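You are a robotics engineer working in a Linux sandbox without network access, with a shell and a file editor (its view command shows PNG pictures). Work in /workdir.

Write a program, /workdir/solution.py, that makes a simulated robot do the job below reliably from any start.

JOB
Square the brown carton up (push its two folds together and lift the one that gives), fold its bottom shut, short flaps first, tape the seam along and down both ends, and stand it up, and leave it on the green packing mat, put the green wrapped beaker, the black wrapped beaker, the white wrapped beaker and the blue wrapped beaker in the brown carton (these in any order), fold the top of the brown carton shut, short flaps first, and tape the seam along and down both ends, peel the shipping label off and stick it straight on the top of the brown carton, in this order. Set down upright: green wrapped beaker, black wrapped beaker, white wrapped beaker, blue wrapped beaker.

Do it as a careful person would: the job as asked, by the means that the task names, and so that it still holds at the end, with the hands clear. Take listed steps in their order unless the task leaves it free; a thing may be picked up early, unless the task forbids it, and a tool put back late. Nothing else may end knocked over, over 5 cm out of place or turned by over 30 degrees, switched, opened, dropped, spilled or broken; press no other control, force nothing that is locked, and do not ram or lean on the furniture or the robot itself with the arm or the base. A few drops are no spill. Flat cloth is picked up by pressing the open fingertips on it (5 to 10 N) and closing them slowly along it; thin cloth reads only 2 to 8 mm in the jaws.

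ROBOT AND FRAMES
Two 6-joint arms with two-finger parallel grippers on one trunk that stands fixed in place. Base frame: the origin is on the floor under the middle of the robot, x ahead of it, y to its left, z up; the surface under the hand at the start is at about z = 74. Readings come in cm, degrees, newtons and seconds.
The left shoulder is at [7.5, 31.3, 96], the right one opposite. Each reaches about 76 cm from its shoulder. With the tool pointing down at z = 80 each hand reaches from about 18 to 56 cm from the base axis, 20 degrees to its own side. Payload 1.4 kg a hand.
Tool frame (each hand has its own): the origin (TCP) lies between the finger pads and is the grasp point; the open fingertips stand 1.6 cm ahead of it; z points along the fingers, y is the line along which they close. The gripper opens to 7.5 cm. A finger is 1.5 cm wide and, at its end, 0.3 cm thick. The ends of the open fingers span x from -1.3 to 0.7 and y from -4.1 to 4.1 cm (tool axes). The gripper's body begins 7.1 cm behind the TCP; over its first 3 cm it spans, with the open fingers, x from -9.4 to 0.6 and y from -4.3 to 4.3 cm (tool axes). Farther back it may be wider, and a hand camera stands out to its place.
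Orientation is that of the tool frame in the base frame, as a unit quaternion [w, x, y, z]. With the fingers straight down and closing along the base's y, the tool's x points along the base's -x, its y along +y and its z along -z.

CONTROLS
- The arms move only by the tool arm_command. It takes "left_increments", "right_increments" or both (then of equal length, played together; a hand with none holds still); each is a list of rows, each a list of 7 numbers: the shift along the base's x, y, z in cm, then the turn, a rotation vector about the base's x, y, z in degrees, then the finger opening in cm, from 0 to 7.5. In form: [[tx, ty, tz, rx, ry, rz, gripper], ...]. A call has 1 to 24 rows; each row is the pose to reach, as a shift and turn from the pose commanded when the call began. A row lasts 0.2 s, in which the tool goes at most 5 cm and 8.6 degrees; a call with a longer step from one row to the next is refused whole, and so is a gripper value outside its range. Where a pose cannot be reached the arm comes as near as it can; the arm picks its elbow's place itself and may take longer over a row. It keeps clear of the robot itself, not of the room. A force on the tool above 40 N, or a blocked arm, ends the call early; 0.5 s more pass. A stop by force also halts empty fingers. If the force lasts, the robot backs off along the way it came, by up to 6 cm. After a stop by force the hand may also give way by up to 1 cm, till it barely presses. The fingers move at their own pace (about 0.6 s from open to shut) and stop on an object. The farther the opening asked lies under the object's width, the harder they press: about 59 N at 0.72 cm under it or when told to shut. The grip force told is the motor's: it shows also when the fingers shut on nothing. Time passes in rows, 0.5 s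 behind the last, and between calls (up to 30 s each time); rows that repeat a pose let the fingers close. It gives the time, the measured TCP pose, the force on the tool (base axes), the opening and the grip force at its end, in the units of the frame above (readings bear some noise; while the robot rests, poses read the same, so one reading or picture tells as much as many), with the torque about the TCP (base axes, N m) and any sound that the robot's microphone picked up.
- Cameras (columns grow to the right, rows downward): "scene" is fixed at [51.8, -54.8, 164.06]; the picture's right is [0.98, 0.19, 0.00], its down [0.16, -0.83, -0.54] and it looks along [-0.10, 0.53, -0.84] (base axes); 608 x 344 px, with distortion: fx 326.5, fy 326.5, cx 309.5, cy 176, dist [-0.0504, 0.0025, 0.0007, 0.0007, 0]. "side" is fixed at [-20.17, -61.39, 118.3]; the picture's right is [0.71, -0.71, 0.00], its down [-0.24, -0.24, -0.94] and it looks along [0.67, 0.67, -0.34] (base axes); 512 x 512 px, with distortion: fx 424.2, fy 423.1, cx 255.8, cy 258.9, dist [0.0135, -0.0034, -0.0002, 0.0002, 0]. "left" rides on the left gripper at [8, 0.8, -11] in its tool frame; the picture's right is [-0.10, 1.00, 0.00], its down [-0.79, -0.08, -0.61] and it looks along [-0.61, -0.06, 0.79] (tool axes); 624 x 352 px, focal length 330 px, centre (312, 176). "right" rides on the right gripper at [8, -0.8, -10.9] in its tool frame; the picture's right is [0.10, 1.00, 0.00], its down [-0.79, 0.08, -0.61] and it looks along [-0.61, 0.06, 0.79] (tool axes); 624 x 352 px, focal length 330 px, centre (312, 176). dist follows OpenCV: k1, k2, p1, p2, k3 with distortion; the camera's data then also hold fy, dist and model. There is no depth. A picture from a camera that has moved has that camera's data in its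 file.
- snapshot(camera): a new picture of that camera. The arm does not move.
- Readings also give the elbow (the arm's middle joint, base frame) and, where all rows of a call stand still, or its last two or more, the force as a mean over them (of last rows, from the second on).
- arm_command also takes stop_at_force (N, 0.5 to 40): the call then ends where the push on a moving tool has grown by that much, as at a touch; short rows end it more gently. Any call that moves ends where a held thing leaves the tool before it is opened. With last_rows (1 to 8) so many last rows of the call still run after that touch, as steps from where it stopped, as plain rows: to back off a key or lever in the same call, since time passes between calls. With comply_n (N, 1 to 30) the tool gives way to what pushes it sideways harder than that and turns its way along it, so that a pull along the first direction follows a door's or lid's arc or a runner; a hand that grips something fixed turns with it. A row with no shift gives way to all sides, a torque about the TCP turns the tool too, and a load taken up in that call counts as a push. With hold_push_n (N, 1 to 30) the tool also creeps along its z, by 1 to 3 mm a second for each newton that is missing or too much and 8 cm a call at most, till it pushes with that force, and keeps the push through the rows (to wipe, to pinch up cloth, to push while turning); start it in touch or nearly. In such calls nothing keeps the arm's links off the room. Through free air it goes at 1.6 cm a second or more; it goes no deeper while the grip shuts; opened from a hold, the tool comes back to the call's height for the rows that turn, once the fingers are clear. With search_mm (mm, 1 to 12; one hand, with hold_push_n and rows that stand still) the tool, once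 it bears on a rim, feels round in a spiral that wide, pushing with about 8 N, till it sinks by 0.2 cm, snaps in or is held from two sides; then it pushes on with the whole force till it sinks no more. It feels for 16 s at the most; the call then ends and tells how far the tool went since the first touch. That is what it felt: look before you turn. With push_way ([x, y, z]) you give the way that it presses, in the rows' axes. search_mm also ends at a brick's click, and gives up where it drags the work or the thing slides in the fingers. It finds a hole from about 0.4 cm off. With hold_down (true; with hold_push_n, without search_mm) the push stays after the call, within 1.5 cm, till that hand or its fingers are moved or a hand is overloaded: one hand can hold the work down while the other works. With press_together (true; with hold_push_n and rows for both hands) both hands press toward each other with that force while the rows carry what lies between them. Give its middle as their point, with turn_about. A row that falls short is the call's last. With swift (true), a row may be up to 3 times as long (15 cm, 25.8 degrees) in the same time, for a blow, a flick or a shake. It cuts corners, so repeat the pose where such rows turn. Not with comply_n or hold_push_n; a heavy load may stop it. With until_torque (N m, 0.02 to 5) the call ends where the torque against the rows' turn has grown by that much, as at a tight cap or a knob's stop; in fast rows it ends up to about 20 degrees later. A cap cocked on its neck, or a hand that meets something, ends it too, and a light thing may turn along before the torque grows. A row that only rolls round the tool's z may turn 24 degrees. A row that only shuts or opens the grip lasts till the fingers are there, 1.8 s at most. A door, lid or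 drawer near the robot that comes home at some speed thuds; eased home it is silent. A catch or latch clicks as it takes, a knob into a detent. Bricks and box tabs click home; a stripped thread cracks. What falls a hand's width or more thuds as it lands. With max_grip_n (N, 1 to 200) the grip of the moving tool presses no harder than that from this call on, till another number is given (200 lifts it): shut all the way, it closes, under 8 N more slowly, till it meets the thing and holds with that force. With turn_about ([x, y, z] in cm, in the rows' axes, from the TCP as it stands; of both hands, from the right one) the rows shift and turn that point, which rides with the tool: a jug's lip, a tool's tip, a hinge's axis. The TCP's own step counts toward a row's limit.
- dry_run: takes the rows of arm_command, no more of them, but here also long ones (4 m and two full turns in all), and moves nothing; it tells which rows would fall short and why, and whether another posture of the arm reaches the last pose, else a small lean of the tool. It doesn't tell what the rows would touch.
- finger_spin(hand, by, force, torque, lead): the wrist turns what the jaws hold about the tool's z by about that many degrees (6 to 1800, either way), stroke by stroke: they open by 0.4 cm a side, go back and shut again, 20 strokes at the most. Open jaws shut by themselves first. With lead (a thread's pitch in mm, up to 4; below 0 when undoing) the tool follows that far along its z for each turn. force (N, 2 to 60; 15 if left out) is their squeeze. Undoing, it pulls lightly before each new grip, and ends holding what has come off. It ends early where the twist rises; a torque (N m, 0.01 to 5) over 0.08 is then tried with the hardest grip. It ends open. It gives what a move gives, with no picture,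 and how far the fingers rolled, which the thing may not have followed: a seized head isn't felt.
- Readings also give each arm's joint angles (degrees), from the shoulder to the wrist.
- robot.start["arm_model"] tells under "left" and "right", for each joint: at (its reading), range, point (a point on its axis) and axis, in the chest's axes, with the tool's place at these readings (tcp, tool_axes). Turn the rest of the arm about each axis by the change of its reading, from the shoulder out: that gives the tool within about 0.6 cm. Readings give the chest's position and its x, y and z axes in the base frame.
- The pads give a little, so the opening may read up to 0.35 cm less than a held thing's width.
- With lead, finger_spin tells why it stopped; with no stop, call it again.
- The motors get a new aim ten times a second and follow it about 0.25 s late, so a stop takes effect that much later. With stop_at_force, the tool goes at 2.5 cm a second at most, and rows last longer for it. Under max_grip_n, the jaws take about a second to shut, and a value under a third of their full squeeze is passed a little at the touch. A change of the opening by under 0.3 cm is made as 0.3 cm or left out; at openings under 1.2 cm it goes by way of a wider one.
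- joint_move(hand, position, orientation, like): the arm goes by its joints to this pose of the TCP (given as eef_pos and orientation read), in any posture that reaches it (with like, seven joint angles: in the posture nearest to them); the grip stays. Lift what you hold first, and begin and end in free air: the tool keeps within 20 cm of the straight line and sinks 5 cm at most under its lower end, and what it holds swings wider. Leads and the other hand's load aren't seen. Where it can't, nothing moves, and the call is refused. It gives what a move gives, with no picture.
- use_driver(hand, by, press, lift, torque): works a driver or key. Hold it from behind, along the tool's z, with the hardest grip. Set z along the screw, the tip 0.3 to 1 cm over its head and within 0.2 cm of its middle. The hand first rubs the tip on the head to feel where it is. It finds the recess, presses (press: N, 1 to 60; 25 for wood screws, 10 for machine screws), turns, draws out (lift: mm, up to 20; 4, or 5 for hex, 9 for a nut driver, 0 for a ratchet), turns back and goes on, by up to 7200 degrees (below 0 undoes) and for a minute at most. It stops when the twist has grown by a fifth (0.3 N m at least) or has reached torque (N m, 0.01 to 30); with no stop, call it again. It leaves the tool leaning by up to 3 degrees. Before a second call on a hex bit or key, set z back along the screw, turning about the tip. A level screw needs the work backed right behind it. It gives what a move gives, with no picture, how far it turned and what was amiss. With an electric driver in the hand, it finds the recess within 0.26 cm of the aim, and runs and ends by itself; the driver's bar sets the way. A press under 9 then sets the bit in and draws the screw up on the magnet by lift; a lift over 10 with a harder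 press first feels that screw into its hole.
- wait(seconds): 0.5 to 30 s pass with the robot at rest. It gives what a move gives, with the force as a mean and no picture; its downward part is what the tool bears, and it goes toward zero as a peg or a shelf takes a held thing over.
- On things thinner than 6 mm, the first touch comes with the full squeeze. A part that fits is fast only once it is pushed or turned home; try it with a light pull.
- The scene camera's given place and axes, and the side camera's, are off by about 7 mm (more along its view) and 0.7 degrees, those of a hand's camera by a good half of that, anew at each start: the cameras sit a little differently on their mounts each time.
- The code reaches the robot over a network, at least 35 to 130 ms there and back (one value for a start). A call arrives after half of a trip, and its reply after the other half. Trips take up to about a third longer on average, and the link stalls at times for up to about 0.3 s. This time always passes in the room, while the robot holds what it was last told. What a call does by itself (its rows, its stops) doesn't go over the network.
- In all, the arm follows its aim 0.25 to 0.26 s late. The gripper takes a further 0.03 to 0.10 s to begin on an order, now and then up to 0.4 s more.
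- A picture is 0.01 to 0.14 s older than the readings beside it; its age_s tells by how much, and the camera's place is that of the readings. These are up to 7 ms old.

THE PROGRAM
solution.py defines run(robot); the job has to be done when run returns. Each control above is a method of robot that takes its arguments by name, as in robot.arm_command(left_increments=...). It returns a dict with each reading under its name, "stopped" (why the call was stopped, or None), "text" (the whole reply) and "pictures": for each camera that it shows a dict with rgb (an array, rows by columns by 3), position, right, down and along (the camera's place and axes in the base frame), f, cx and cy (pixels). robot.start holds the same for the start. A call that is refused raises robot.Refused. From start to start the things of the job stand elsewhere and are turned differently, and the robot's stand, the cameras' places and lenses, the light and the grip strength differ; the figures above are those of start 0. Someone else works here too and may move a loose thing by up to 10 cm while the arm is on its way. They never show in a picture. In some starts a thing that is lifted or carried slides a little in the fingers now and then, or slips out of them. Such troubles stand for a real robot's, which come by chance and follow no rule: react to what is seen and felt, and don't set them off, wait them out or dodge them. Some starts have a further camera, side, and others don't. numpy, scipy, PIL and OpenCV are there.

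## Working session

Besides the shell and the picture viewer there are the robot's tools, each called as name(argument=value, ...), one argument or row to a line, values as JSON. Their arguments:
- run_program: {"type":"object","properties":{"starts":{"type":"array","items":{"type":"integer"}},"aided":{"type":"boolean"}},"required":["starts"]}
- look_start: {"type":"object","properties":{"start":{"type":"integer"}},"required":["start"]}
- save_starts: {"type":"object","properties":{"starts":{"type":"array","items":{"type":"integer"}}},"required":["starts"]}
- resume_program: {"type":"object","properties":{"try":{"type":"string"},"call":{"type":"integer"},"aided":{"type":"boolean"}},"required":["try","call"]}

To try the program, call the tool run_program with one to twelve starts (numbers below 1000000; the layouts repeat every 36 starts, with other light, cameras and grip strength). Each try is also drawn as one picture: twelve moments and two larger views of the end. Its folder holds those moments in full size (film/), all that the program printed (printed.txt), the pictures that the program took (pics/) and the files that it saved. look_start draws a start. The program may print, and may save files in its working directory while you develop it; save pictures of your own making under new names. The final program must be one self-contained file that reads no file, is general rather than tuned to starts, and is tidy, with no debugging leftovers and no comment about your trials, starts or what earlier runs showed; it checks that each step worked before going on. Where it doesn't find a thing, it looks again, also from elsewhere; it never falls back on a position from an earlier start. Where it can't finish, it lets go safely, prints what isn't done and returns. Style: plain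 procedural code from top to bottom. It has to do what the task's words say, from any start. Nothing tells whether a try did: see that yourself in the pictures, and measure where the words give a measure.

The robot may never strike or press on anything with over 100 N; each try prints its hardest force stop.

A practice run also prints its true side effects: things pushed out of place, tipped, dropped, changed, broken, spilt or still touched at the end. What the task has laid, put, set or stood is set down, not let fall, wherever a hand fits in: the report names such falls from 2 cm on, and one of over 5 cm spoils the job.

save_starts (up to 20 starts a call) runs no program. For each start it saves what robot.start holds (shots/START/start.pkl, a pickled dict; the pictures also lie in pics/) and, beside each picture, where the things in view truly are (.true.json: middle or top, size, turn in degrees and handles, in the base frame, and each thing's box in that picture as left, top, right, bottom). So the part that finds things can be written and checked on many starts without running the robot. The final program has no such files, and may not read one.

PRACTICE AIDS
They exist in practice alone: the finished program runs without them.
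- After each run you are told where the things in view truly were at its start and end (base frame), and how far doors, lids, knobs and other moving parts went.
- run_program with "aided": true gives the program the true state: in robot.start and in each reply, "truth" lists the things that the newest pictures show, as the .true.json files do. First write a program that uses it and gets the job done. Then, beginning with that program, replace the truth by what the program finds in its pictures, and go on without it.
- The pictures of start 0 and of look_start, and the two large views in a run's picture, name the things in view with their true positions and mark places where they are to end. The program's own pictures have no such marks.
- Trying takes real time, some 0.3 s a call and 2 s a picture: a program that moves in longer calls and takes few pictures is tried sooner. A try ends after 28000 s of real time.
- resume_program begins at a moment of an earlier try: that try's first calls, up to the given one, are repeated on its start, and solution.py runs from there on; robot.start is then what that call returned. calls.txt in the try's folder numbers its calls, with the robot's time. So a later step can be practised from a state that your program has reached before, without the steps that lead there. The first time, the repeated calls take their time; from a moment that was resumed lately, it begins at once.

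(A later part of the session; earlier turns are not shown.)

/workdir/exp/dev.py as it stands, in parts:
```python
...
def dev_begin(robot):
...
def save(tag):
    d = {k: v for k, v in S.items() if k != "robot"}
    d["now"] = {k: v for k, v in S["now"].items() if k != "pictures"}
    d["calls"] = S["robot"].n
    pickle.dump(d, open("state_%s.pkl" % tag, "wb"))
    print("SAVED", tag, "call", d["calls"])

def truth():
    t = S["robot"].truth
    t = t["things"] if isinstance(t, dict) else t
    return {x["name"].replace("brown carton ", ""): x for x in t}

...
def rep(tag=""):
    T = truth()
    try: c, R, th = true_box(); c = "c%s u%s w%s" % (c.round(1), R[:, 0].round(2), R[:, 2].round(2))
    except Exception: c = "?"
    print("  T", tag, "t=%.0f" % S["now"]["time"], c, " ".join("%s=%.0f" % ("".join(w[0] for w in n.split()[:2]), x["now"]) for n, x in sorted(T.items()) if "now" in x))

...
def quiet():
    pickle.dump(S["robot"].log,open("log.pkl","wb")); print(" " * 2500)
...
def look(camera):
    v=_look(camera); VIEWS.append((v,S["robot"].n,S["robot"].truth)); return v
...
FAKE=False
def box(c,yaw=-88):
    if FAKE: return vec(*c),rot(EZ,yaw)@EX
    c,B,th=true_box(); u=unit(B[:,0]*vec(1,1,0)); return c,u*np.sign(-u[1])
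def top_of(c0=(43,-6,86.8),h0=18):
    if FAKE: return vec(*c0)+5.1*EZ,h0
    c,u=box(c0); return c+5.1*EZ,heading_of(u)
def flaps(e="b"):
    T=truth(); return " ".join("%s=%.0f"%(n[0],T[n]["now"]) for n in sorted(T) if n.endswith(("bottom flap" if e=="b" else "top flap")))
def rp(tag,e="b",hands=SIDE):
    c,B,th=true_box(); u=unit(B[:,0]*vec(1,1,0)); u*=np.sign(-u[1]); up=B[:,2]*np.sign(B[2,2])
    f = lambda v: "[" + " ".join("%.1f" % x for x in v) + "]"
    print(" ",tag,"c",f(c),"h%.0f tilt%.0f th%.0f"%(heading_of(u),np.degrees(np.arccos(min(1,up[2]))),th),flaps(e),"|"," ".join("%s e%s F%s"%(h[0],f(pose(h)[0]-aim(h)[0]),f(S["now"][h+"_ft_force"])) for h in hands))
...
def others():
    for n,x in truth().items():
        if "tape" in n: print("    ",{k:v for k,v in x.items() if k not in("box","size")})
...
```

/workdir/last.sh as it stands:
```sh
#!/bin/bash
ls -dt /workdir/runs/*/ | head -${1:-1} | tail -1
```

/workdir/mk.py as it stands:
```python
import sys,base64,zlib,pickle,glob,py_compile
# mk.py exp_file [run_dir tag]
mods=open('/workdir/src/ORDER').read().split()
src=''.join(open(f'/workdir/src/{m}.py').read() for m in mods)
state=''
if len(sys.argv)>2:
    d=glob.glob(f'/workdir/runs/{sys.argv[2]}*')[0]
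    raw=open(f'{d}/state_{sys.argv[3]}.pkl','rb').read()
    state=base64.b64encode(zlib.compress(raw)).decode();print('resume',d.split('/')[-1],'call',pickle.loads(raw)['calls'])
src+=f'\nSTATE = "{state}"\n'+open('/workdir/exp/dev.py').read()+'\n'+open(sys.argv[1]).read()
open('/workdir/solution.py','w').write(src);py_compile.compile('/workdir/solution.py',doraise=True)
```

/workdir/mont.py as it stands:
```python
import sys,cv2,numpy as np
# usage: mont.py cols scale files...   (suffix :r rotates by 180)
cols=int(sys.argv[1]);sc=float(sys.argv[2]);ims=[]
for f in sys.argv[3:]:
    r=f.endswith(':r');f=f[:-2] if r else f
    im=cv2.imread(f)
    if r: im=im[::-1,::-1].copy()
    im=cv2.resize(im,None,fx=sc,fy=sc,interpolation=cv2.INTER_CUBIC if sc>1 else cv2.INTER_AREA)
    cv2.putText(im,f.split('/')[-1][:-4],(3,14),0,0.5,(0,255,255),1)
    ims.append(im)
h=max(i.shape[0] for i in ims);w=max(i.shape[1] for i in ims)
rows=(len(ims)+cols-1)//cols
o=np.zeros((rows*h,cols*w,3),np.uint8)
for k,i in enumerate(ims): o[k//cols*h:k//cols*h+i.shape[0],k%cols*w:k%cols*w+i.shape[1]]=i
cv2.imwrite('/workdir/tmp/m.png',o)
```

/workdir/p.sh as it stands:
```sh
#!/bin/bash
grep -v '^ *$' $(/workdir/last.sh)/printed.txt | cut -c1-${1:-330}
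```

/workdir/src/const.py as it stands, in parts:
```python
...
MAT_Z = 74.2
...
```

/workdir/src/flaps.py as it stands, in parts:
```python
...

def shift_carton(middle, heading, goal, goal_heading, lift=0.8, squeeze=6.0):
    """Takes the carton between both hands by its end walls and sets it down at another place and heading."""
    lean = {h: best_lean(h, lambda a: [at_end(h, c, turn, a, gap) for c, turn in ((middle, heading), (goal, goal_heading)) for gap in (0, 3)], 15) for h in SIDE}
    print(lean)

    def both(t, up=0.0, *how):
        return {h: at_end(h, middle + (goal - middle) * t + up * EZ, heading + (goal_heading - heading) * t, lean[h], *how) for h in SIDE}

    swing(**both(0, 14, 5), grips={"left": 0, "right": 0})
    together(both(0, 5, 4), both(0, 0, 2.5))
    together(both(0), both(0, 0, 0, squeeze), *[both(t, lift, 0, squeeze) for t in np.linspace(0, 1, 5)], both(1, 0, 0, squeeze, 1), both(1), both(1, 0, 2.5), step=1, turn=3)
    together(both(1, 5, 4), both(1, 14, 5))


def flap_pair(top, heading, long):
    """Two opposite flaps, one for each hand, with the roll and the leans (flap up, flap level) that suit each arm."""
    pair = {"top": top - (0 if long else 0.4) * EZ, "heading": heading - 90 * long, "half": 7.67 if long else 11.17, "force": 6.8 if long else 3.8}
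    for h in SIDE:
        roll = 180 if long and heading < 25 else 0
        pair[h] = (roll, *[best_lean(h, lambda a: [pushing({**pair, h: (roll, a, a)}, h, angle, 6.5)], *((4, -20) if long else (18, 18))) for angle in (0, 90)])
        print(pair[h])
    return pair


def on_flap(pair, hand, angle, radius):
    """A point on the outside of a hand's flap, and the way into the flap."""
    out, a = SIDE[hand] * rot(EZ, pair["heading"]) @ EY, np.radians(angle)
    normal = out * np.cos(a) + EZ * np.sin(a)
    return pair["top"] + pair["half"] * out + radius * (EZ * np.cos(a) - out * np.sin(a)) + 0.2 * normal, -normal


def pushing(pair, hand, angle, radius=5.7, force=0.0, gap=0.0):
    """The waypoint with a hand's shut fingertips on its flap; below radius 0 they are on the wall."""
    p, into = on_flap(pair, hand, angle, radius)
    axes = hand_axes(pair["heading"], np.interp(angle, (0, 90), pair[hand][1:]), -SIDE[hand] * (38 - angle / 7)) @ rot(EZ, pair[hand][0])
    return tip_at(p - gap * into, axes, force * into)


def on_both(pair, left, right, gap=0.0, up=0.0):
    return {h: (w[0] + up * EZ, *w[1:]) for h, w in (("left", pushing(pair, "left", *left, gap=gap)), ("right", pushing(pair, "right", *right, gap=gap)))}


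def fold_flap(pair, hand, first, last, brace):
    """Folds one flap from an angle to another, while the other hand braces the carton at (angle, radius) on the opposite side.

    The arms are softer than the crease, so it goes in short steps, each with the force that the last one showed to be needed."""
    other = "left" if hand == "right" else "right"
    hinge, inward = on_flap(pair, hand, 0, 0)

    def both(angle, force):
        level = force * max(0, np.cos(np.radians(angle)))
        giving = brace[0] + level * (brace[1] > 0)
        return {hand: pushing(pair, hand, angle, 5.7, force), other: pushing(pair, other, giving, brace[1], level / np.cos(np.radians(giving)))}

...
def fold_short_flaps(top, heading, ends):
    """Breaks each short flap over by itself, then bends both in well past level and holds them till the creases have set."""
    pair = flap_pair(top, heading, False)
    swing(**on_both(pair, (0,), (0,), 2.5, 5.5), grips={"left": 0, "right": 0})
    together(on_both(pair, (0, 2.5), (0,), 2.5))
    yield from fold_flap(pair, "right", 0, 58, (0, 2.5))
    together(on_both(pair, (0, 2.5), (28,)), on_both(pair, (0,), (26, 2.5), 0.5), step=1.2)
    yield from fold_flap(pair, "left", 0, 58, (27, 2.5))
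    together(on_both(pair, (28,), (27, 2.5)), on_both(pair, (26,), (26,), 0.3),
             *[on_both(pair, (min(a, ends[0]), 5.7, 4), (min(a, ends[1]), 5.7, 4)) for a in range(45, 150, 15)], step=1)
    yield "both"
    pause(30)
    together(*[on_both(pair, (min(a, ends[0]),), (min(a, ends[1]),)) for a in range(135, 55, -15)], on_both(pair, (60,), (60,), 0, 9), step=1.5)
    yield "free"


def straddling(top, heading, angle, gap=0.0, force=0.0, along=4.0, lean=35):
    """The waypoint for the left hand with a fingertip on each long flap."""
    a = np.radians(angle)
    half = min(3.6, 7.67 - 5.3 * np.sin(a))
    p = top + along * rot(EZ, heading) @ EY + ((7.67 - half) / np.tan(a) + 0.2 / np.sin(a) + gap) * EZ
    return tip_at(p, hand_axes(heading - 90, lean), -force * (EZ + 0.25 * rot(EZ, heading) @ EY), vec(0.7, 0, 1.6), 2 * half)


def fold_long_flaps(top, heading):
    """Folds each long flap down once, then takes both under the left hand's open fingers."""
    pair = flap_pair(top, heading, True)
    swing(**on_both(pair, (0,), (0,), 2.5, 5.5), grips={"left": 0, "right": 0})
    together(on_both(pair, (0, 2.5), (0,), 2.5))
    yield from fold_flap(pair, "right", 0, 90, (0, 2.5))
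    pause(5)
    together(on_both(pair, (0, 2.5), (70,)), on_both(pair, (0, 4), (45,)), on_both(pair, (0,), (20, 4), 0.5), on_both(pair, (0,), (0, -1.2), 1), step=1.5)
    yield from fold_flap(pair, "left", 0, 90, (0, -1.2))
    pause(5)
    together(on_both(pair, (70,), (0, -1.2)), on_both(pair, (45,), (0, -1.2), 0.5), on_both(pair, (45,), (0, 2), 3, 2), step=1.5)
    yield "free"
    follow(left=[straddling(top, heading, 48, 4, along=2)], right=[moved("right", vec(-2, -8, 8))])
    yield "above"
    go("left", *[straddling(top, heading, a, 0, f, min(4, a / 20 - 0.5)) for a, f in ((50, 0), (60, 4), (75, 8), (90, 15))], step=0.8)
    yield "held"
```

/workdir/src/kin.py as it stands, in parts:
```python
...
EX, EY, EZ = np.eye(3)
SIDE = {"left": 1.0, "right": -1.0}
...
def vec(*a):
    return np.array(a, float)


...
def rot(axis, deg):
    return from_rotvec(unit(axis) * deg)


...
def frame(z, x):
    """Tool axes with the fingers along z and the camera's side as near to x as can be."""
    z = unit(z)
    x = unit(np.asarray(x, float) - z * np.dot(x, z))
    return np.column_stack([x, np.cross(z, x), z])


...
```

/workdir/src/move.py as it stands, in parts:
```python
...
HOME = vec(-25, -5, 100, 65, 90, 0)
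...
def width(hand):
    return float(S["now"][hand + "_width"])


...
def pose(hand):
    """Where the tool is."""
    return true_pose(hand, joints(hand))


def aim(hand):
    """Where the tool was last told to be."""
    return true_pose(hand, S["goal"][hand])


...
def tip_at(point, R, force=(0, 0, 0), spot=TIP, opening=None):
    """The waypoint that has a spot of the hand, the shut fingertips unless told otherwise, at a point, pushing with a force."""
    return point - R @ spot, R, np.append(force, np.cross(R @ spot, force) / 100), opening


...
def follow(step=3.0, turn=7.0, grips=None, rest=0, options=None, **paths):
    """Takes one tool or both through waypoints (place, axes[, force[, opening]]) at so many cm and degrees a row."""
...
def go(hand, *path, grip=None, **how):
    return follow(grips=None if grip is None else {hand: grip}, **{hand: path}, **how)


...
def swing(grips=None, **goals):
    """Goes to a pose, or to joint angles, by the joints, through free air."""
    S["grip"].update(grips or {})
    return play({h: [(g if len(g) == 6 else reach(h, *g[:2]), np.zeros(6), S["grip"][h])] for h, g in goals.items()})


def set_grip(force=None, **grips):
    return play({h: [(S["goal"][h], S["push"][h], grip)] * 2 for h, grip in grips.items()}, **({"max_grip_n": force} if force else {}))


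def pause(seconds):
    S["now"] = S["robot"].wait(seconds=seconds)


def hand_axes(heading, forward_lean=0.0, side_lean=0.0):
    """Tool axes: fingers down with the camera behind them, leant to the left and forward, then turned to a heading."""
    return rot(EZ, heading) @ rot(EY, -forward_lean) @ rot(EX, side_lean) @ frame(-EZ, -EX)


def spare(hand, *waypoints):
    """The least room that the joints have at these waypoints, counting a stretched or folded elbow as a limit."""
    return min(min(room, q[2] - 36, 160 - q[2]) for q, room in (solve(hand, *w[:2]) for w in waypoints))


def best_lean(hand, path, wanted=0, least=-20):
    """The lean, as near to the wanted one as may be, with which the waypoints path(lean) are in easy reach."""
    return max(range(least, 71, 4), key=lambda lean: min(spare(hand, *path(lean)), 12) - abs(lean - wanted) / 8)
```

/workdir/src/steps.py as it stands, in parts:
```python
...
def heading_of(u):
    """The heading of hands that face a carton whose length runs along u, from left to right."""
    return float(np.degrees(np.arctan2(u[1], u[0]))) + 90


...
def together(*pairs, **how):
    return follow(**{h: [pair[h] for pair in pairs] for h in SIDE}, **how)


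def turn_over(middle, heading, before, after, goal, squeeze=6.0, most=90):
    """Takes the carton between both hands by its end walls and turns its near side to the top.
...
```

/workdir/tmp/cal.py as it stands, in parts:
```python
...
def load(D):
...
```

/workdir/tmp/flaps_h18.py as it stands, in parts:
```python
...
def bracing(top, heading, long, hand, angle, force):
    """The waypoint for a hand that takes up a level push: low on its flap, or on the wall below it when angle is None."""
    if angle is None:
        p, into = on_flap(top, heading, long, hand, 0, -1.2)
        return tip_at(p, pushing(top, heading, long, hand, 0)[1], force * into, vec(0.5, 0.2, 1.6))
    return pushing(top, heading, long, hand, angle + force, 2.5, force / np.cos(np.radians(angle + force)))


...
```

```bash
cd /workdir && ./p.sh 190; python3 - <<'E'
import pickle,numpy as np
L=pickle.load(open('/workdir/tmp/layouts.pkl','rb'))
for i,l in enumerate(L):
    m=np.array(l['green packing mat']['top'][:2]) if 'green packing mat' in l else None
    f=lambda n:("(%3.0f,%3.0f)"%tuple(l[n]['centre'][:2]) if n in l else "   ?     ")
    print("%2d"%i,m,f('brown carton'),"%4.0f"%l['brown carton']['yaw'],*[f(c+' wrapped beaker') for c in('green','black','white','blue')],'L',f('shipping label'),l['shipping label']['yaw'] if 'shipping label' in l else '')
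E
```

```text
{'left': 16, 'right': 68}
  T shifted t=467 c[42.6 -8.8 86.8] u[ 0.01 -1.    0.  ] w[0. 0. 1.] bb=90 bw=92 fb=90 lb=90 lt=-0 lw=88 rb=90 rt=-0 rw=88
lean 70 -12
  T held t=478 c[42.7 -8.8 86.8] u[ 0. -1.  0.] w[0. 0. 1.] bb=90 bw=92 fb=90 lb=90 lt=-0 lw=88 rb=90 rt=-0 rw=88
  S  l p[41.5 3.3 88.0] e[0.1 -0.1 0.4] F[-0.6 7.6 0.1] w0.0 | r p[41.2 -21.1 87.3] e[-0.3 -0.0 -0.3] F[-0.4 -7.6 -0.8] w0.0
  T turned t=486 c[42.9 -8.8 84.8] u[-0.01 -1.   -0.  ] w[ 0.97 -0.01  0.24] bb=90 bw=92 fb=90 ft=1 lb=90 lt=-0 lw=88 rb=90 rt=-0 rw=88
  S  l p[43.6 3.4 86.2] e[-0.0 0.1 -0.2] F[-2.3 6.4 -1.1] w0.0 | r p[43.7 -21.1 86.6] e[0.2 0.2 0.2] F[-0.5 -5.3 -0.6] w0.0
  T down t=488 c[43.  -8.9 82. ] u[-0.01 -1.    0.  ] w[ 1.   -0.01  0.  ] bb=90 bw=92 fb=90 ft=1 lb=90 lt=-0 lw=88 rb=90 rt=-0 rw=88
  S  l p[43.6 3.4 83.2] e[0.0 0.1 -0.0] F[0.7 4.6 3.0] w0.0 | r p[43.9 -21.1 83.5] e[0.3 0.1 0.2] F[0.0 -5.3 3.0] w0.0
  T lying t=494 c[43.  -8.8 82. ] u[-0.01 -1.    0.  ] w[ 1.   -0.01 -0.  ] bb=90 fb=90 ft=1 lb=90 lt=-0 lw=88 rb=90 rt=-0 rw=88
SAVED lying call 202
lean 70 -14
  T held t=503 c[43.1 -8.7 82. ] u[-0.02 -1.    0.  ] w[ 1.   -0.02 -0.  ] bb=90 bw=92 fb=90 ft=1 lb=90 lt=-0 lw=88 rb=90 rt=-0 rw=88
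  S  l p[42.0 3.5 83.2] e[0.1 0.0 0.4] F[-1.1 8.2 -0.1] w0.0 | r p[41.2 -21.0 82.5] e[-0.6 0.1 -0.3] F[-0.4 -7.4 1.6] w0.0
  T turned t=512 c[43.7 -8.9 83.4] u[-0.04 -1.   -0.  ] w[ 0.73 -0.03 -0.68] bb=90 bw=92 fb=90 ft=1 lb=90 lt=-0 lw=88 rb=90 rt=-0 rw=88
  S  l p[44.1 3.2 83.8] e[0.5 -0.1 0.8] F[-4.0 7.4 2.6] w0.0 | r p[43.7 -21.2 84.0] e[0.1 0.1 1.0] F[0.6 -4.7 1.9] w0.0
  T down t=514 c[44.5 -8.9 83.2] u[-0.04 -1.   -0.  ] w[ 0.66 -0.02 -0.75] bb=90 bt=1 bw=92 fb=90 lb=90 lt=-0 lw=88 rb=90 rt=-0 rw=88
  S  l p[44.0 3.3 81.1] e[0.4 -0.0 0.4] F[0.0 5.7 2.5] w0.0 | r p[43.9 -21.3 81.1] e[0.3 0.0 0.4] F[-0.3 -5.7 2.6] w0.0
  T upright t=520 c[49.9 -9.  79.4] u[-0.04 -1.    0.  ] w[ 0. -0. -1.] bt=1 bw=92 lb=90 lt=-0 lw=88 rb=90 rt=-0 rw=88
SAVED upright call 211
 0 [ 42.5 -15. ] ( 46,-10) -103 ( 33, 10) ( 28, 25) ( 37, 30) ( 45, 17) L ( 54, 19) -90.0
 1 [42.5 -5. ] ( 46, -1)  -87 ( 40, 23) ( 31, 34) ( 50, 41) ( 39, 33) L ( 60, 27) -99.0
 2 [ 42.5 -20. ] ( 40,-21)   30 ( 29,  5) ( 42, 30) ( 47,  8) ( 32, 25) L ( 61, 10) -77.0
 3 [ 47.5 -15. ] ( 50,-15) -115 ( 40, 13) ( 44, 23) ( 49, 32) ( 57, 21) L ( 67, 17) -74.0
 4 [ 52.5 -20. ] ( 55,-16)  -94 ( 37,  4) ( 43, 24) ( 47,  8) ( 56, 12) L ( 69, 16) -54.0
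 5 [ 52.5 -15. ] ( 50, -8)  -84 ( 44, 25) ( 44, 33) ( 45, 10) ( 53, 24) L ( 71, 18) -63.0
 6 [ 47.5 -10. ] ( 52, -4) -106 ( 38, 19) ( 34, 35) ( 36, 27) ( 31,  0) L ( 55, 24) -58.0
 7 [47.5 -5. ] ( 47, -3)  -66 ( 51, 31) ( 53, 40) ( 42, 24) ( 40, 34) L ( 66, 29) -89.0
 8 [ 47.5 -15. ] ( 48,-15)  -42 ( 33, 10) ( 36, 20) ( 45, 17) ( 36, 30) L ( 58, 24) -96.0
 9 [ 42.5 -10. ] ( 43,-10) -110 ( 35, 23) ( 44, 28) ( 50, 19) ( 39, 39) L ( 58, 26) -85.0
10 [ 52.5 -20. ] ( 46,-19)  -84 ( 50, 14) ( 50, 24) ( 40, 12) ( 35, 22) L ( 72, 14) -102.0
11 [ 52.5 -25. ] ( 52,-24)  -91 ( 40, 19) ( 57, 22) ( 70, -3) ( 46,  9) L ( 62, 12) -119.0
12 [ 42.5 -20. ] ( 41,-20)  -17 ( 32, 15) ( 41, 15) ( 56,  3) ( 38,  4) L ( 57, 16) -87.0
13 [ 47.5 -15. ] ( 43,-13)  -79 ( 36, 16) ( 52, 20) ( 44, 35) ( 60, 29) L ( 65, 16) -80.0
14 [ 42.5 -10. ] ( 40, -7)  -77 ( 33, 20) ( 29, 38) ( 42, 16) ( 45, 24) L ( 59, 24) -105.0
15 [ 37.5 -15. ] ( 33,-16)  -76 ( 23, 11) ( 37, 28) ( 25, 32) ( 32, 16) L ( 46, 17) -100.0
16 [ 52.5 -20. ] ( 46,-20)  -86 ( 55, 18) ( 39,  8) ( 44, 26) ( 55,  8) L ( 67, 18) -78.0
17 [42.5 -5. ] ( 38, -4)  -82 ( 32, 27) ( 37, 39) ( 41, 21) ( 49, 26) L ( 59, 26) -95.0
18 [ 37.5 -10. ] ( 38, -8)  -96 ( 27, 20) ( 38, 31) ( 36, 21) ( 56,  5) L ( 52, 28) -111.0
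19 [ 42.5 -20. ] ( 48,-17) -101 ( 44, 13) ( 33, 21) ( 31, 11) ( 49, 27) L ( 57, 15) -113.0
20 [ 42.5 -25. ] ( 43,-21)  -68 ( 32,  6) ( 29, 15) ( 42,  2) ( 40, 17) L ( 53, 12) -93.0Traceback (most recent call last):
  File "<stdin>", line 6, in <module>
KeyError: 'brown carton'
```

```bash
cd /workdir && cat > src/beakers.py <<'E'


# ---------------------------------------------------------------- the beakers

BEAKER_HEIGHT = 7.2
BEAKER_WALL = 2.2
SEATS = ((3.7, -7.2, 0.75), (-3.7, -7.2, 0.75), (3.7, -0.4, 0.35), (-3.7, -0.4, 0.35))


def azimuth(hand, point):
    return float(np.degrees(np.arctan2(point[1] - 30 * SIDE[hand], point[0] - 6)))


def round_beaker(hand, foot, lean, up=0.0, down=0.0):
    """The waypoint with the pads on both sides of a beaker."""
    return foot + (5.7 + up) * EZ, hand_axes(azimuth(hand, foot), lean), -down * EZ


def bring_beaker(hand, foot, spot):
    """Carries a beaker to a spot from which the right hand can take it by the rim."""
    lean = best_lean(hand, lambda a: [round_beaker(hand, p, a, up) for p in (foot, spot) for up in (0, 9)], 12, 4)
    p, R, _ = round_beaker(hand, foot, lean)
    swing(**{hand: (p - 3 * R[:, 2] + 9 * EZ, R)}, grips={hand: 7.5})
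    go(hand, (p - 2 * R[:, 2] + 3 * EZ, R), (p, R), step=1.5)
    yield "at"
    set_grip(15, **{hand: 0})
    yield "shut"
    go(hand, round_beaker(hand, foot, lean, 10, -1), round_beaker(hand, spot, lean, 10, -1), round_beaker(hand, spot, lean, 2, -1), step=2.5)
    yield "over"
    go(hand, round_beaker(hand, spot, lean), round_beaker(hand, spot, lean, 0, 2), step=0.6)
    set_grip(**{hand: 7.5})
    p, R = aim(hand)
    go(hand, (p, R), (p - 2 * R[:, 2] + 3 * EZ, R), (p - 3 * R[:, 2] + 14 * EZ, R), step=2)
    yield "left"


def by_rim(foot, roll, side, up=0.0, down=0.0):
    """The waypoint with the right fingertips on both sides of a beaker's wall, and the camera toward a compass direction."""
    R = frame(-EZ, rot(EZ, roll) @ EX)
    return foot + (BEAKER_HEIGHT + 0.2 + up) * EZ + R @ vec(0.7, side * BEAKER_WALL, 0), R, -down * EZ


def seat_beaker(foot, middle, heading, seat):
    """Takes a beaker by its rim and sets it on the carton's floor. The camera stays above the flaps."""
    side, roll, first = np.sign(seat[0]), heading - 90, azimuth("right", foot) + 250
    goal = middle + rot(EZ, heading) @ vec(*seat)
    door = middle + rot(EZ, heading) @ vec(0.6 * seat[0], -3, 0)
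    swing(right=by_rim(foot, first, side, 14), grips={"right": 3.4})
    go("right", by_rim(foot, first, side, 3), by_rim(foot, first, side), step=1.5)
    yield "at"
    set_grip(15, right=0)
    yield "shut"
    go("right", by_rim(foot, first, side, 4, -1), by_rim(foot, first, side, 20, -1), step=2.5)
    yield "up"
    go("right", by_rim(door, roll, side, 20, -1), by_rim(door, roll, side, 12, -1), by_rim(goal, roll, side, 9, -1), by_rim(goal, roll, side, 2, -1), step=2)
    yield "over"
    go("right", by_rim(goal, roll, side), by_rim(goal, roll, side, 0, 2), step=0.6)
    yield "down"
    set_grip(right=width("right") + 1.0)
    go("right", by_rim(goal, roll, side), by_rim(goal, roll, side, 4), by_rim(door, roll, side, 14), step=1.5)
    yield "left"
E
echo "kin const move see calib steps flaps tape beakers" > src/ORDER
cat >> exp/dev.py <<'E'
def beaker(n,default=(39.5,22.9)):
    x=None if FAKE else truth().get(n+" wrapped beaker")
    return vec(*(x["centre"][:2] if x else default),74.0)
def bk(tag,n,hand):
    if FAKE: return
    look("side"); x=truth().get(n+" wrapped beaker")
    print("  ",tag,(np.array(x["centre"]),x["tilt"],"rel",pose(hand)[1].T@(x["centre"]-pose(hand)[0])) if x else "?","w%.2f"%width(hand),"e",pose(hand)[0]-aim(hand)[0])
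E
cat > exp/e26.py <<'E'
def run(robot):
    dev_begin(robot)
    look("scene")
    W=vec(43,-14,0)
    c,u=box((43,-9,82.05),-90)
    for tag in turn_over(c-3*EX,heading_of(u),7.85,8.3,W,7): rep(tag)
    look("scene"); rep("upright"); save("upright")
    c,u=box((43,-14,79.5),-90); mid=vec(c[0],c[1],MAT_Z); h=heading_of(u)
    swing(right=HOME)
    spot=vec(36,4,MAT_Z)
    for n,seat in zip(("green","blue"),SEATS):
        look("scene")
        for tag in bring_beaker("left",beaker(n),spot):
            if tag!="at": bk(tag,n,"left")
        swing(left=HOME); look("scene")
        for tag in seat_beaker(beaker(n,spot[:2])+0.2*EZ,mid,h,seat):
            if tag in("at","up","down"): look("right")
            bk(tag,n,"right")
        look("right"); bk("end",n,"right"); swing(right=HOME); look("scene"); others(); print(beaker(n),mid+rot(EZ,h)@seat); rep()
    save("two")
    quiet()
E
python3 mk.py exp/e26.py 070 lying && python3 fake.py | tail -8 | cut -c1-200
```

```text
resume 070_start1 call 202
lean 66 -6
     {'name': 'red tape gun', 'centre': [44.2, -42.1, 76.9], 'yaw': 54.0, 'tilt': 0, 'foot_top_z': [74.0, 79.8], 'handles': [[40.2, -50.7, 76.9]]}
[39.5 22.9 74. ] [ 46.7  -21.2   74.95]
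     {'name': 'red tape gun', 'centre': [44.2, -42.1, 76.9], 'yaw': 54.0, 'tilt': 0, 'foot_top_z': [74.0, 79.8], 'handles': [[40.2, -50.7, 76.9]]}
[39.5 22.9 74. ] [ 39.3  -21.2   74.95]
fake ok
```

resume_program(
  try="070_start1",
  call=202,
  aided=true,
)

```text
start 1: the program ran to its end; ended at 638 s after 80 calls; force stops 0; side effects: none; picture: runs/071_start1/film.png
truly, at the start (base frame, cm): brown carton middle [45.6, -1.2, 74.4], turned -87.0 degrees; green packing mat top [42.5, -5.0, 74.2], turned -90.0 degrees; green wrapped beaker middle [39.5, 22.9, 77.6], turned 113.0 degrees; brown carton inside top [41.1, -1.4, 82.0], turned -87.0 degrees; black wrapped beaker middle [30.7, 34.4, 77.6], turned -84.0 degrees; white wrapped beaker middle [49.7, 40.9, 77.6], turned -169.0 degrees; blue wrapped beaker middle [38.9, 33.4, 77.6], turned 131.0 degrees; shipping label middle [60.2, 26.6, 81.5], turned -99.0 degrees; brown carton left bottom flap middle [37.0, 2.0, 75.0], turned to 0.0 degrees (shut 90.0, open 0.0); brown carton front bottom flap middle [36.7, -1.6, 74.4], turned to 0.0 degrees (shut 90.0, open 0.0); brown carton left wall middle [45.4, 2.3, 75.0], turned to 2.0 degrees (shut 90.0, open 0.0); brown carton back bottom flap middle [37.4, -16.5, 75.3], turned to 0.0 degrees (shut 90.0, open 0.0); brown carton back wall middle [46.3, -16.1, 75.3], turned to 178.0 degrees (shut 90.0, open 0.0); brown carton left top flap middle [53.9, 2.7, 75.0], turned to 0.0 degrees (shut 90.0, open 0.0); brown carton front top flap middle [54.5, -0.8, 74.4], turned to 0.0 degrees (shut 90.0, open 0.0); brown carton right wall middle [46.5, -19.7, 74.6], turned to 2.0 degrees (shut 90.0, open 0.0)
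truly, at the end (base frame, cm): brown carton middle [50.5, -15.2, 79.4], turned -88.0 degrees; green packing mat top [42.5, -5.0, 74.2], turned -90.0 degrees; green wrapped beaker middle [45.5, -20.9, 78.5], turned 52.0 degrees; brown carton inside top [42.8, -15.5, 75.0], turned -88.0 degrees; black wrapped beaker middle [30.7, 34.4, 77.6], turned -84.0 degrees; white wrapped beaker middle [49.7, 40.9, 77.6], turned -169.0 degrees; blue wrapped beaker middle [38.9, -21.1, 78.5], turned 65.0 degrees; shipping label middle [60.2, 26.6, 81.5], turned -99.0 degrees; brown carton right top flap middle [43.2, -27.0, 87.9], turned to -0.0 degrees (shut 90.0, open 0.0); red tape gun middle [44.2, -42.1, 76.9], turned 54.0 degrees; brown carton back top flap middle [35.2, -16.4, 88.3], turned to 1.3 degrees (shut 90.0, open 0.0); brown carton right wall middle [43.2, -27.0, 79.4], turned to 87.5 degrees (shut 90.0, open 0.0); brown carton back wall middle [35.1, -16.4, 79.4], turned to 92.5 degrees (shut 90.0, open 0.0); brown carton front top flap middle [50.4, -15.2, 88.3], turned to 0.7 degrees (shut 90.0, open 0.0); brown carton back bottom flap middle [39.0, -16.3, 74.4], turned to 90.2 degrees (shut 90.0, open 0.0); brown carton left top flap middle [42.5, -5.6, 87.8], turned to 14.7 degrees (shut 90.0, open 0.0)
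truly, parts that move: brown carton left bottom flap turns from 90 (shut) to 0 (open) degrees: 0 at the start, 0 to 144.5 on the way, 89.9 at the end; brown carton front bottom flap turns from 90 (shut) to 0 (open) degrees: 0 at the start, 0 to 90.3 on the way, 90.2 at the end; brown carton left wall turns from 90 (shut) to 0 (open) degrees: 2 at the start, 2 to 135 on the way, 87.5 at the end; brown carton back bottom flap turns from 90 (shut) to 0 (open) degrees: 0 at the start, 0 to 90.3 on the way, 90.2 at the end; brown carton back wall turns from 90 (shut) to 0 (open) degrees: 178 at the start, 45 to 178 on the way, 92.5 at the end; brown carton left top flap turns from 90 (shut) to 0 (open) degrees: 0 at the start, 0 to 35.2 on the way, 14.7 at the end; brown carton front top flap turns from 90 (shut) to 0 (open) degrees: 0 at the start, -0.9 to 4.8 on the way, 0.7 at the end; brown carton right wall turns from 90 (shut) to 0 (open) degrees: 2 at the start, 2 to 135 on the way, 87.5 at the end
```

```bash
cd /workdir && ./p.sh 170; d=$(./last.sh)/pics; python3 mont.py 2 1 $(ls $d/*right.png | sed -n '1,4p;7,8p')
```

```text
lean 64 -6
  T held t=504 c[43.1 -8.7 82. ] u[-0.02 -1.    0.  ] w[ 1.   -0.02 -0.  ] bt=1 bw=92 fb=90 ft=1 lb=90 lt=-0 lw=88 rt=-0
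  T turned t=513 c[ 43.3 -13.8  82.8] u[-0.03 -1.   -0.01] w[ 0.15  0.   -0.99] bt=1 bw=92 fb=90 ft=1 lb=90 lt=-0 lw=88 rt=-0
  T down t=516 c[ 42.9 -13.6  79.4] u[-0.02 -1.   -0.  ] w[ 0.  0. -1.] bt=1 bw=92 fb=90 ft=1 lb=90 lt=-0 lw=88 rt=-0
  T upright t=521 c[ 42.9 -13.6  79.4] u[-0.02 -1.   -0.  ] w[ 0.  0. -1.] bt=1 bw=92 fb=90 ft=1 lb=90 lt=-0 lw=88
SAVED upright call 212
   shut (array([39.6, 23. , 77.6]), 0, 'rel', array([-0.05,  0.03,  1.84])) w5.20 e [-0.31  0.16 -0.31]
   over (array([37.4,  2.4, 81.8]), 5, 'rel', array([0.34, 0.13, 1.63])) w5.20 e [ 1.22 -1.58  1.55]
   left (array([37. ,  3.7, 77.8]), 0, 'rel', array([ 2.36,  0.42, 18.7 ])) w7.47 e [ 0.04 -0.05 -0.25]
   at (array([37. ,  3.7, 77.8]), 0, 'rel', array([-0.75, -2.32,  3.81])) w3.40 e [-0.1  -0.11 -0.  ]
   shut (array([36.9,  3.4, 77.9]), 2, 'rel', array([-0.33, -1.72,  3.47])) w0.57 e [ 0.12  0.2  -0.26]
   up (array([36.7,  3.6, 98. ]), 13, 'rel', array([-0.55, -1.59,  3.57])) w0.60 e [-0.04  0.04 -0.43]
   over (array([ 45.6, -21. ,  80.8]), 1, 'rel', array([-0.4 , -1.68,  3.36])) w0.60 e [-0.32  0.14 -0.17]
   down (array([ 45.5, -21. ,  78.6]), 1, 'rel', array([-0.43, -1.72,  3.22])) w0.60 e [-0.44  0.07 -0.5 ]
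   left (array([ 45.5, -20.9,  78.5]), 0, 'rel', array([ 3.53, -2.62, 16.96])) w1.59 e [-0.1  -0.11 -0.16]
   end (array([ 45.5, -20.9,  78.5]), 0, 'rel', array([ 3.53, -2.62, 16.96])) w1.59 e [-0.1  -0.11 -0.16]
     {'name': 'red tape gun', 'centre': [44.2, -42.1, 76.9], 'yaw': 54.0, 'tilt': 0, 'foot_top_z': [74.0, 79.8], 'handles': [[40.2, -50.7, 76.9]]}
[ 45.5 -20.9  74. ] [ 46.48 -20.84  74.95]
  T  t=579 c[ 42.8 -15.8  79.4] u[ 0.04 -1.    0.  ] w[-0. -0. -1.] bb=90 bt=1 bw=92 ft=1 lt=15 rb=90 rt=-0
   shut (array([38.9, 33.3, 77.6]), 0, 'rel', array([ 0.47, -0.13,  2.03])) w5.15 e [ 0.03  0.04 -0.02]
   over (array([35.5,  4.5, 79.8]), 1, 'rel', array([1.15, 0.14, 1.95])) w5.15 e [-0.05 -0.07  0.05]
   left (array([35.2,  4.8, 77.8]), 0, 'rel', array([ 4.25,  0.23, 18.5 ])) w7.45 e [-0.13 -0.05 -0.05]
   at (array([35.2,  4.8, 77.8]), 0, 'rel', array([-0.63,  2.03,  3.69])) w3.38 e [-0.18 -0.02 -0.12]
   shut (array([35.1,  4.4, 77.8]), 1, 'rel', array([-0.26,  2.39,  3.69])) w0.62 e [-0.13  0.04 -0.12]
   up (array([35.8,  5. , 97. ]), 18, 'rel', array([-0.44,  2.4 ,  3.71])) w0.62 e [ 0.15  0.12 -0.35]
   over (array([ 38.9, -21.2,  80.8]), 1, 'rel', array([-0.34,  2.28,  3.6 ])) w0.62 e [-0.09 -0.19  0.05]
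   down (array([ 38.9, -21.1,  78.6]), 1, 'rel', array([-0.29,  2.18,  3.48])) w0.62 e [-0.17 -0.05 -0.29]
   left (array([ 38.9, -21.1,  78.5]), 0, 'rel', array([ 4.1 ,  3.92, 16.97])) w1.61 e [-0.16  0.07 -0.05]
   end (array([ 38.9, -21.1,  78.5]), 0, 'rel', array([ 4.1 ,  3.92, 16.97])) w1.61 e [-0.16  0.07 -0.05]
     {'name': 'red tape gun', 'centre': [44.2, -42.1, 76.9], 'yaw': 54.0, 'tilt': 0, 'foot_top_z': [74.0, 79.8], 'handles': [[40.2, -50.7, 76.9]]}
[ 38.9 -21.1  74. ] [ 39.08 -20.67  74.95]
  T  t=638 c[ 42.8 -15.8  79.4] u[ 0.04 -1.    0.  ] w[-0. -0. -1.] bb=90 bt=1 bw=92 ft=1 lt=15 rb=90 rt=-0
SAVED two call 282
```

View /workdir/tmp/m.png

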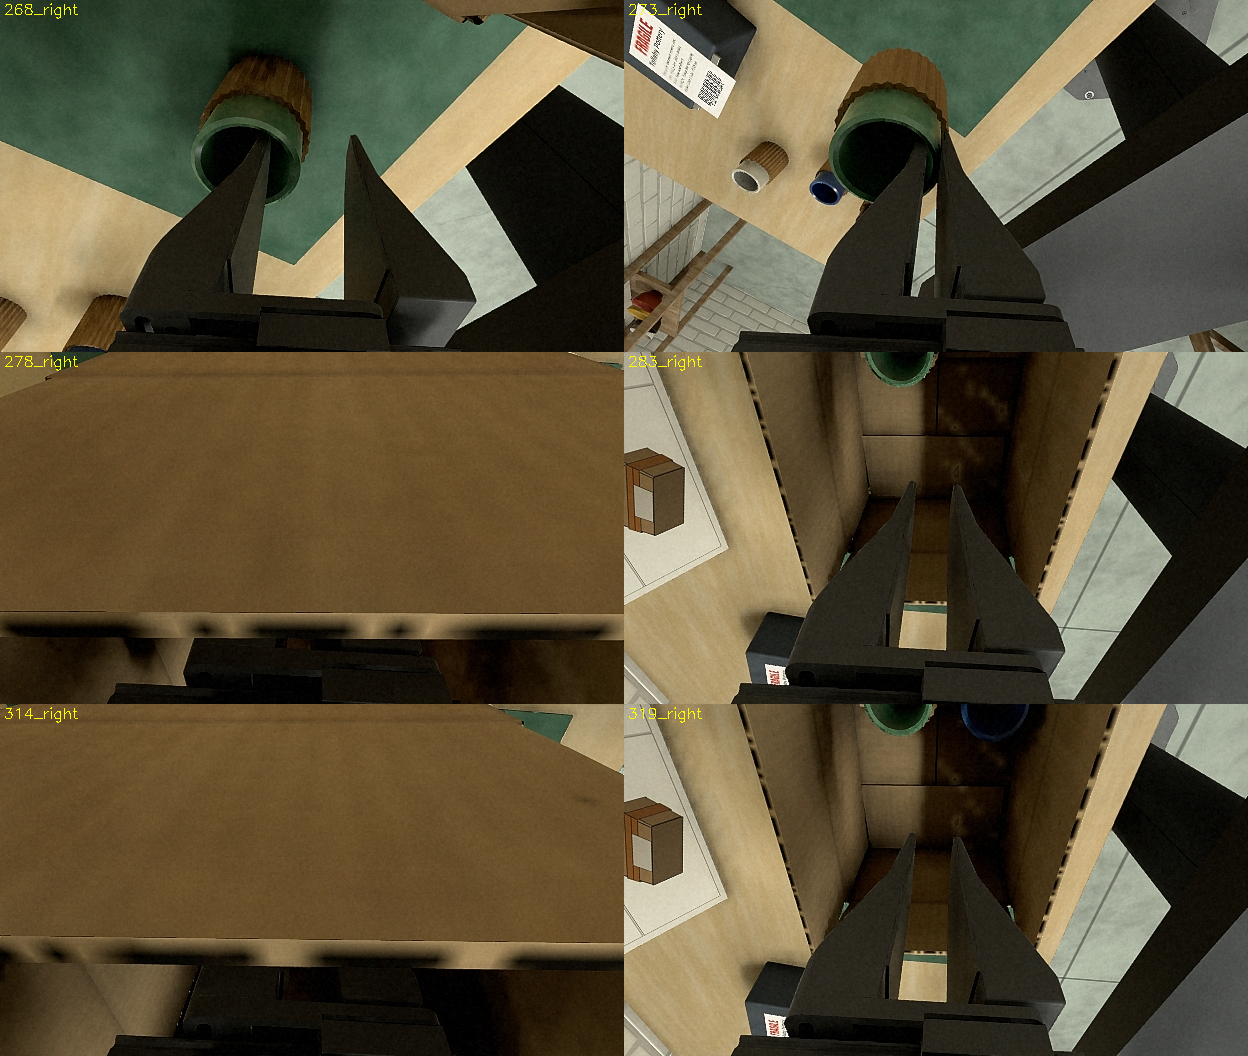

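```bash
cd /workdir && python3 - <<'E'
s=open('src/flaps.py').read()
s=s.replace('''def shift_carton(middle, heading, goal, goal_heading, lift=0.8, squeeze=6.0):''','''def shift_carton(middle, heading, goal, goal_heading, weight=1.3):''')
s=s.replace('''    print(lean)
''','''    squeeze = 5.5 + weight / 2
''')
s=s.replace("both(t, lift, 0, squeeze) for t","both(t, 0.8, 0, squeeze, -weight / 2) for t")
s=s.replace('''        roll = 180 if long and heading < 25 else 0
        pair[h] = (roll, *[best_lean(h, lambda a: [pushing({**pair, h: (roll, a, a)}, h, angle, 6.5)], *((4, -20) if long else (18, 18))) for angle in (0, 90)])
        print(pair[h])
    return pair
''','''        suit_leans(pair, h, 0, *((4, -20) if long else (18, 18)))
    return pair


def suit_leans(pair, hand, roll, wanted, least):
    pair[hand] = (roll, *[best_lean(hand, lambda a: [pushing({**pair, hand: (roll, a, a)}, hand, angle, 6.5)], wanted, least) for angle in (0, 90)])
    print(hand, pair[hand], [round(spare(hand, pushing(pair, hand, a))) for a in (0, 45, 90)])
''')
s=s.replace('''def fold_flap(pair, hand, first, last, brace):
    """Folds one flap from an angle to another, while the other hand braces the carton at (angle, radius) on the opposite side.
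''','''def bracing(pair, hand, angle, radius):
    """The waypoint, for any level push on the carton, of a hand that takes it up low on its flap or on the wall."""
    def waypoint(level):
        giving = angle + level * (radius > 0)
        return pushing(pair, hand, giving, radius, level / np.cos(np.radians(giving)))
    return waypoint


def fold_flap(pair, hand, first, last, brace):
    """Folds one flap from an angle to another, while the other hand braces the carton.
''')
s=s.replace('''        level = force * max(0, np.cos(np.radians(angle)))
        giving = brace[0] + level * (brace[1] > 0)
        return {hand: pushing(pair, hand, angle, 5.7, force), other: pushing(pair, other, giving, brace[1], level / np.cos(np.radians(giving)))}''','''        return {hand: pushing(pair, hand, angle, 5.7, force), other: brace(force * max(0, np.cos(np.radians(angle))))}''')
s=s.replace('"right", 0, 58, (0, 2.5))','"right", 0, 58, bracing(pair, "left", 0, 2.5))').replace('"left", 0, 58, (27, 2.5))','"left", 0, 58, bracing(pair, "right", 27, 2.5))')
s=s.replace('''    pause(30)
    together(*[on_both(pair, (min(a, ends[0]),), (min(a, ends[1]),)) for a in range(135, 55, -15)], on_both(pair, (60,), (60,), 0, 9), step=1.5)
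    yield "free"
''','''    pause(30)
    rising = [on_both(pair, (a,), (a,)) for a in range(135, 55, -15)] + [on_both(pair, (60,), (60,), 0, 9)]
    follow(**{h: [both[h] for both in rising] for h, end in zip(SIDE, ends) if end > 120}, step=1.5)
    yield "free"


def trap_short_flap(top, heading):
    """Keeps the right short flap down on the beakers while the left hand folds the near long flap over it."""
    short, ahead = flap_pair(top, heading, False), rot(EZ, heading) @ EX

    def holding_down(force, level=0.0):
        return tip_at(on_flap(short, "right", 104, 4.2)[0] + 2.2 * ahead, hand_axes(heading, 22, 48), -force * EZ - level / 2 * ahead)

    pair = {"top": top + 2 * rot(EZ, heading) @ EY, "heading": heading + 90, "half": 7.67, "force": 6.8}
    suit_leans(pair, "left", 180, -40, -68)
    go("right", holding_down(3.5), holding_down(12), step=0.8, turn=4)
    yield "down"
    swing(left=on_raised(pushing(pair, "left", 0, gap=2.5), 7))
    go("left", pushing(pair, "left", 0, gap=2.5))
    yield from fold_flap(pair, "left", 0, 90, lambda level: holding_down(12, level))
    go("right", holding_down(0), on_raised(holding_down(0), 2), (holding_down(0)[0] + rot(EZ, heading) @ vec(0, -8, 9), holding_down(0)[1]), step=1.5)
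    pause(2)
    go("left", pushing(pair, "left", 70), pushing(pair, "left", 45), on_raised(pushing(pair, "left", 30, gap=1), 9), step=1.5)
    yield "free"


def on_raised(waypoint, by):
    return waypoint[0] + by * EZ, waypoint[1]
''')
s=s.replace('''def fold_long_flaps(top, heading):
    """Folds each long flap down once, then takes both under the left hand's open fingers."""
    pair = flap_pair(top, heading, True)
    swing(**on_both(pair, (0,), (0,), 2.5, 5.5), grips={"left": 0, "right": 0})
    together(on_both(pair, (0, 2.5), (0,), 2.5))
    yield from fold_flap(pair, "right", 0, 90, (0, 2.5))
    pause(5)
    together(on_both(pair, (0, 2.5), (70,)), on_both(pair, (0, 4), (45,)), on_both(pair, (0,), (20, 4), 0.5), on_both(pair, (0,), (0, -1.2), 1), step=1.5)
    yield from fold_flap(pair, "left", 0, 90, (0, -1.2))''','''def fold_long_flaps(top, heading, near_done):
    """Folds each long flap down once, then takes both under the left hand's open fingers."""
    pair = flap_pair(top, heading, True)
    swing(**on_both(pair, (0,), (0,), 2.5, 5.5), grips={"left": 0, "right": 0})
    if near_done:
        together(on_both(pair, (0,), (0, -1.2), 2.5))
    else:
        together(on_both(pair, (0, 2.5), (0,), 2.5))
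        yield from fold_flap(pair, "right", 0, 90, bracing(pair, "left", 0, 2.5))
        pause(5)
        together(on_both(pair, (0, 2.5), (70,)), on_both(pair, (0, 4), (45,)), on_both(pair, (0,), (20, 4), 0.5), on_both(pair, (0,), (0, -1.2), 1), step=1.5)
    yield from fold_flap(pair, "left", 0, 90, bracing(pair, "right", 0, -1.2))''')
open('src/flaps.py','w').write(s)
s=open('src/beakers.py').read()
s=s.replace("BEAKER_WALL = 2.2","BEAKER_WALL = 2.0").replace("R @ vec(0.7, side","R @ vec(0.5, side").replace("for up in (0, 9)], 12, 4)","for up in (0, 9)], 22, 14)")
open('src/beakers.py','w').write(s)
E
cat > exp/e27.py <<'E'
def run(robot):
    dev_begin(robot)
    look("scene")
    c,u=box((43,-14,79.5),-90)
    shift_carton(c+2*EZ,heading_of(u),vec(43,-17,81.5),0)
    swing(left=HOME,right=HOME); look("scene"); rep()
    c,u=box((43,-17,79.5),-90); mid=vec(c[0],c[1],MAT_Z); h=heading_of(u)
    spot=vec(36,4,MAT_Z)
    for n,seat in zip(("green","black","blue","white"),SEATS):
        look("scene")
        for tag in bring_beaker("left",beaker(n),spot): pass
        swing(left=HOME); look("scene")
        for tag in seat_beaker(beaker(n,spot[:2])+0.2*EZ,mid,h,seat): pass
        look("right"); swing(right=HOME); look("scene"); print(beaker(n),mid+rot(EZ,h)@seat); rep()
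    save("filled")
    top,h=top_of((43,-17,79.5),0)
    def say(tag):
        if not FAKE and not (tag[0]=="a" and tag[1]!="b" and int(tag[1:3])>15): rp(tag,"t",hands=())
    for tag in fold_short_flaps(top,h,(135,100)): say(tag)
    look("scene"); save("shorts")
    for tag in trap_short_flap(top,h):
        if not FAKE: rp(tag,"t",hands=())
    swing(left=HOME,right=HOME); look("scene"); save("trapped")
    c,u=box((43,-17,79.5),-90)
    shift_carton(c+2*EZ,heading_of(u),vec(43,-11,81.5),48,6); look("scene"); say("yawed"); save("yawed")
    top,h=top_of((43,-11,79.5),48)
    for tag in fold_long_flaps(top,h,True): say(tag)
    look("scene"); save("held")
    quiet()
E
python3 mk.py exp/e27.py 071 upright && python3 fake.py | grep -v "  T " | tail -20 | cut -c1-200
```

```text
resume 071_start1 call 212
[39.5 22.9 74. ] [ 46.7  -24.2   74.95]
[39.5 22.9 74. ] [ 39.3  -24.2   74.95]
[39.5 22.9 74. ] [ 46.7  -17.4   74.55]
[39.5 22.9 74. ] [ 39.3  -17.4   74.55]
left (0, 18, 18) [57, 46, 39]
right (0, 18, 18) [28, 39, 50]
left (0, 18, 18) [57, 46, 39]
right (0, 18, 18) [28, 39, 50]
left (180, -40, -40) [57, 61, 58]
left (0, 36, 24) [19, 21, 19]
right (0, 4, 4) [31, 43, 49]
fake ok
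```

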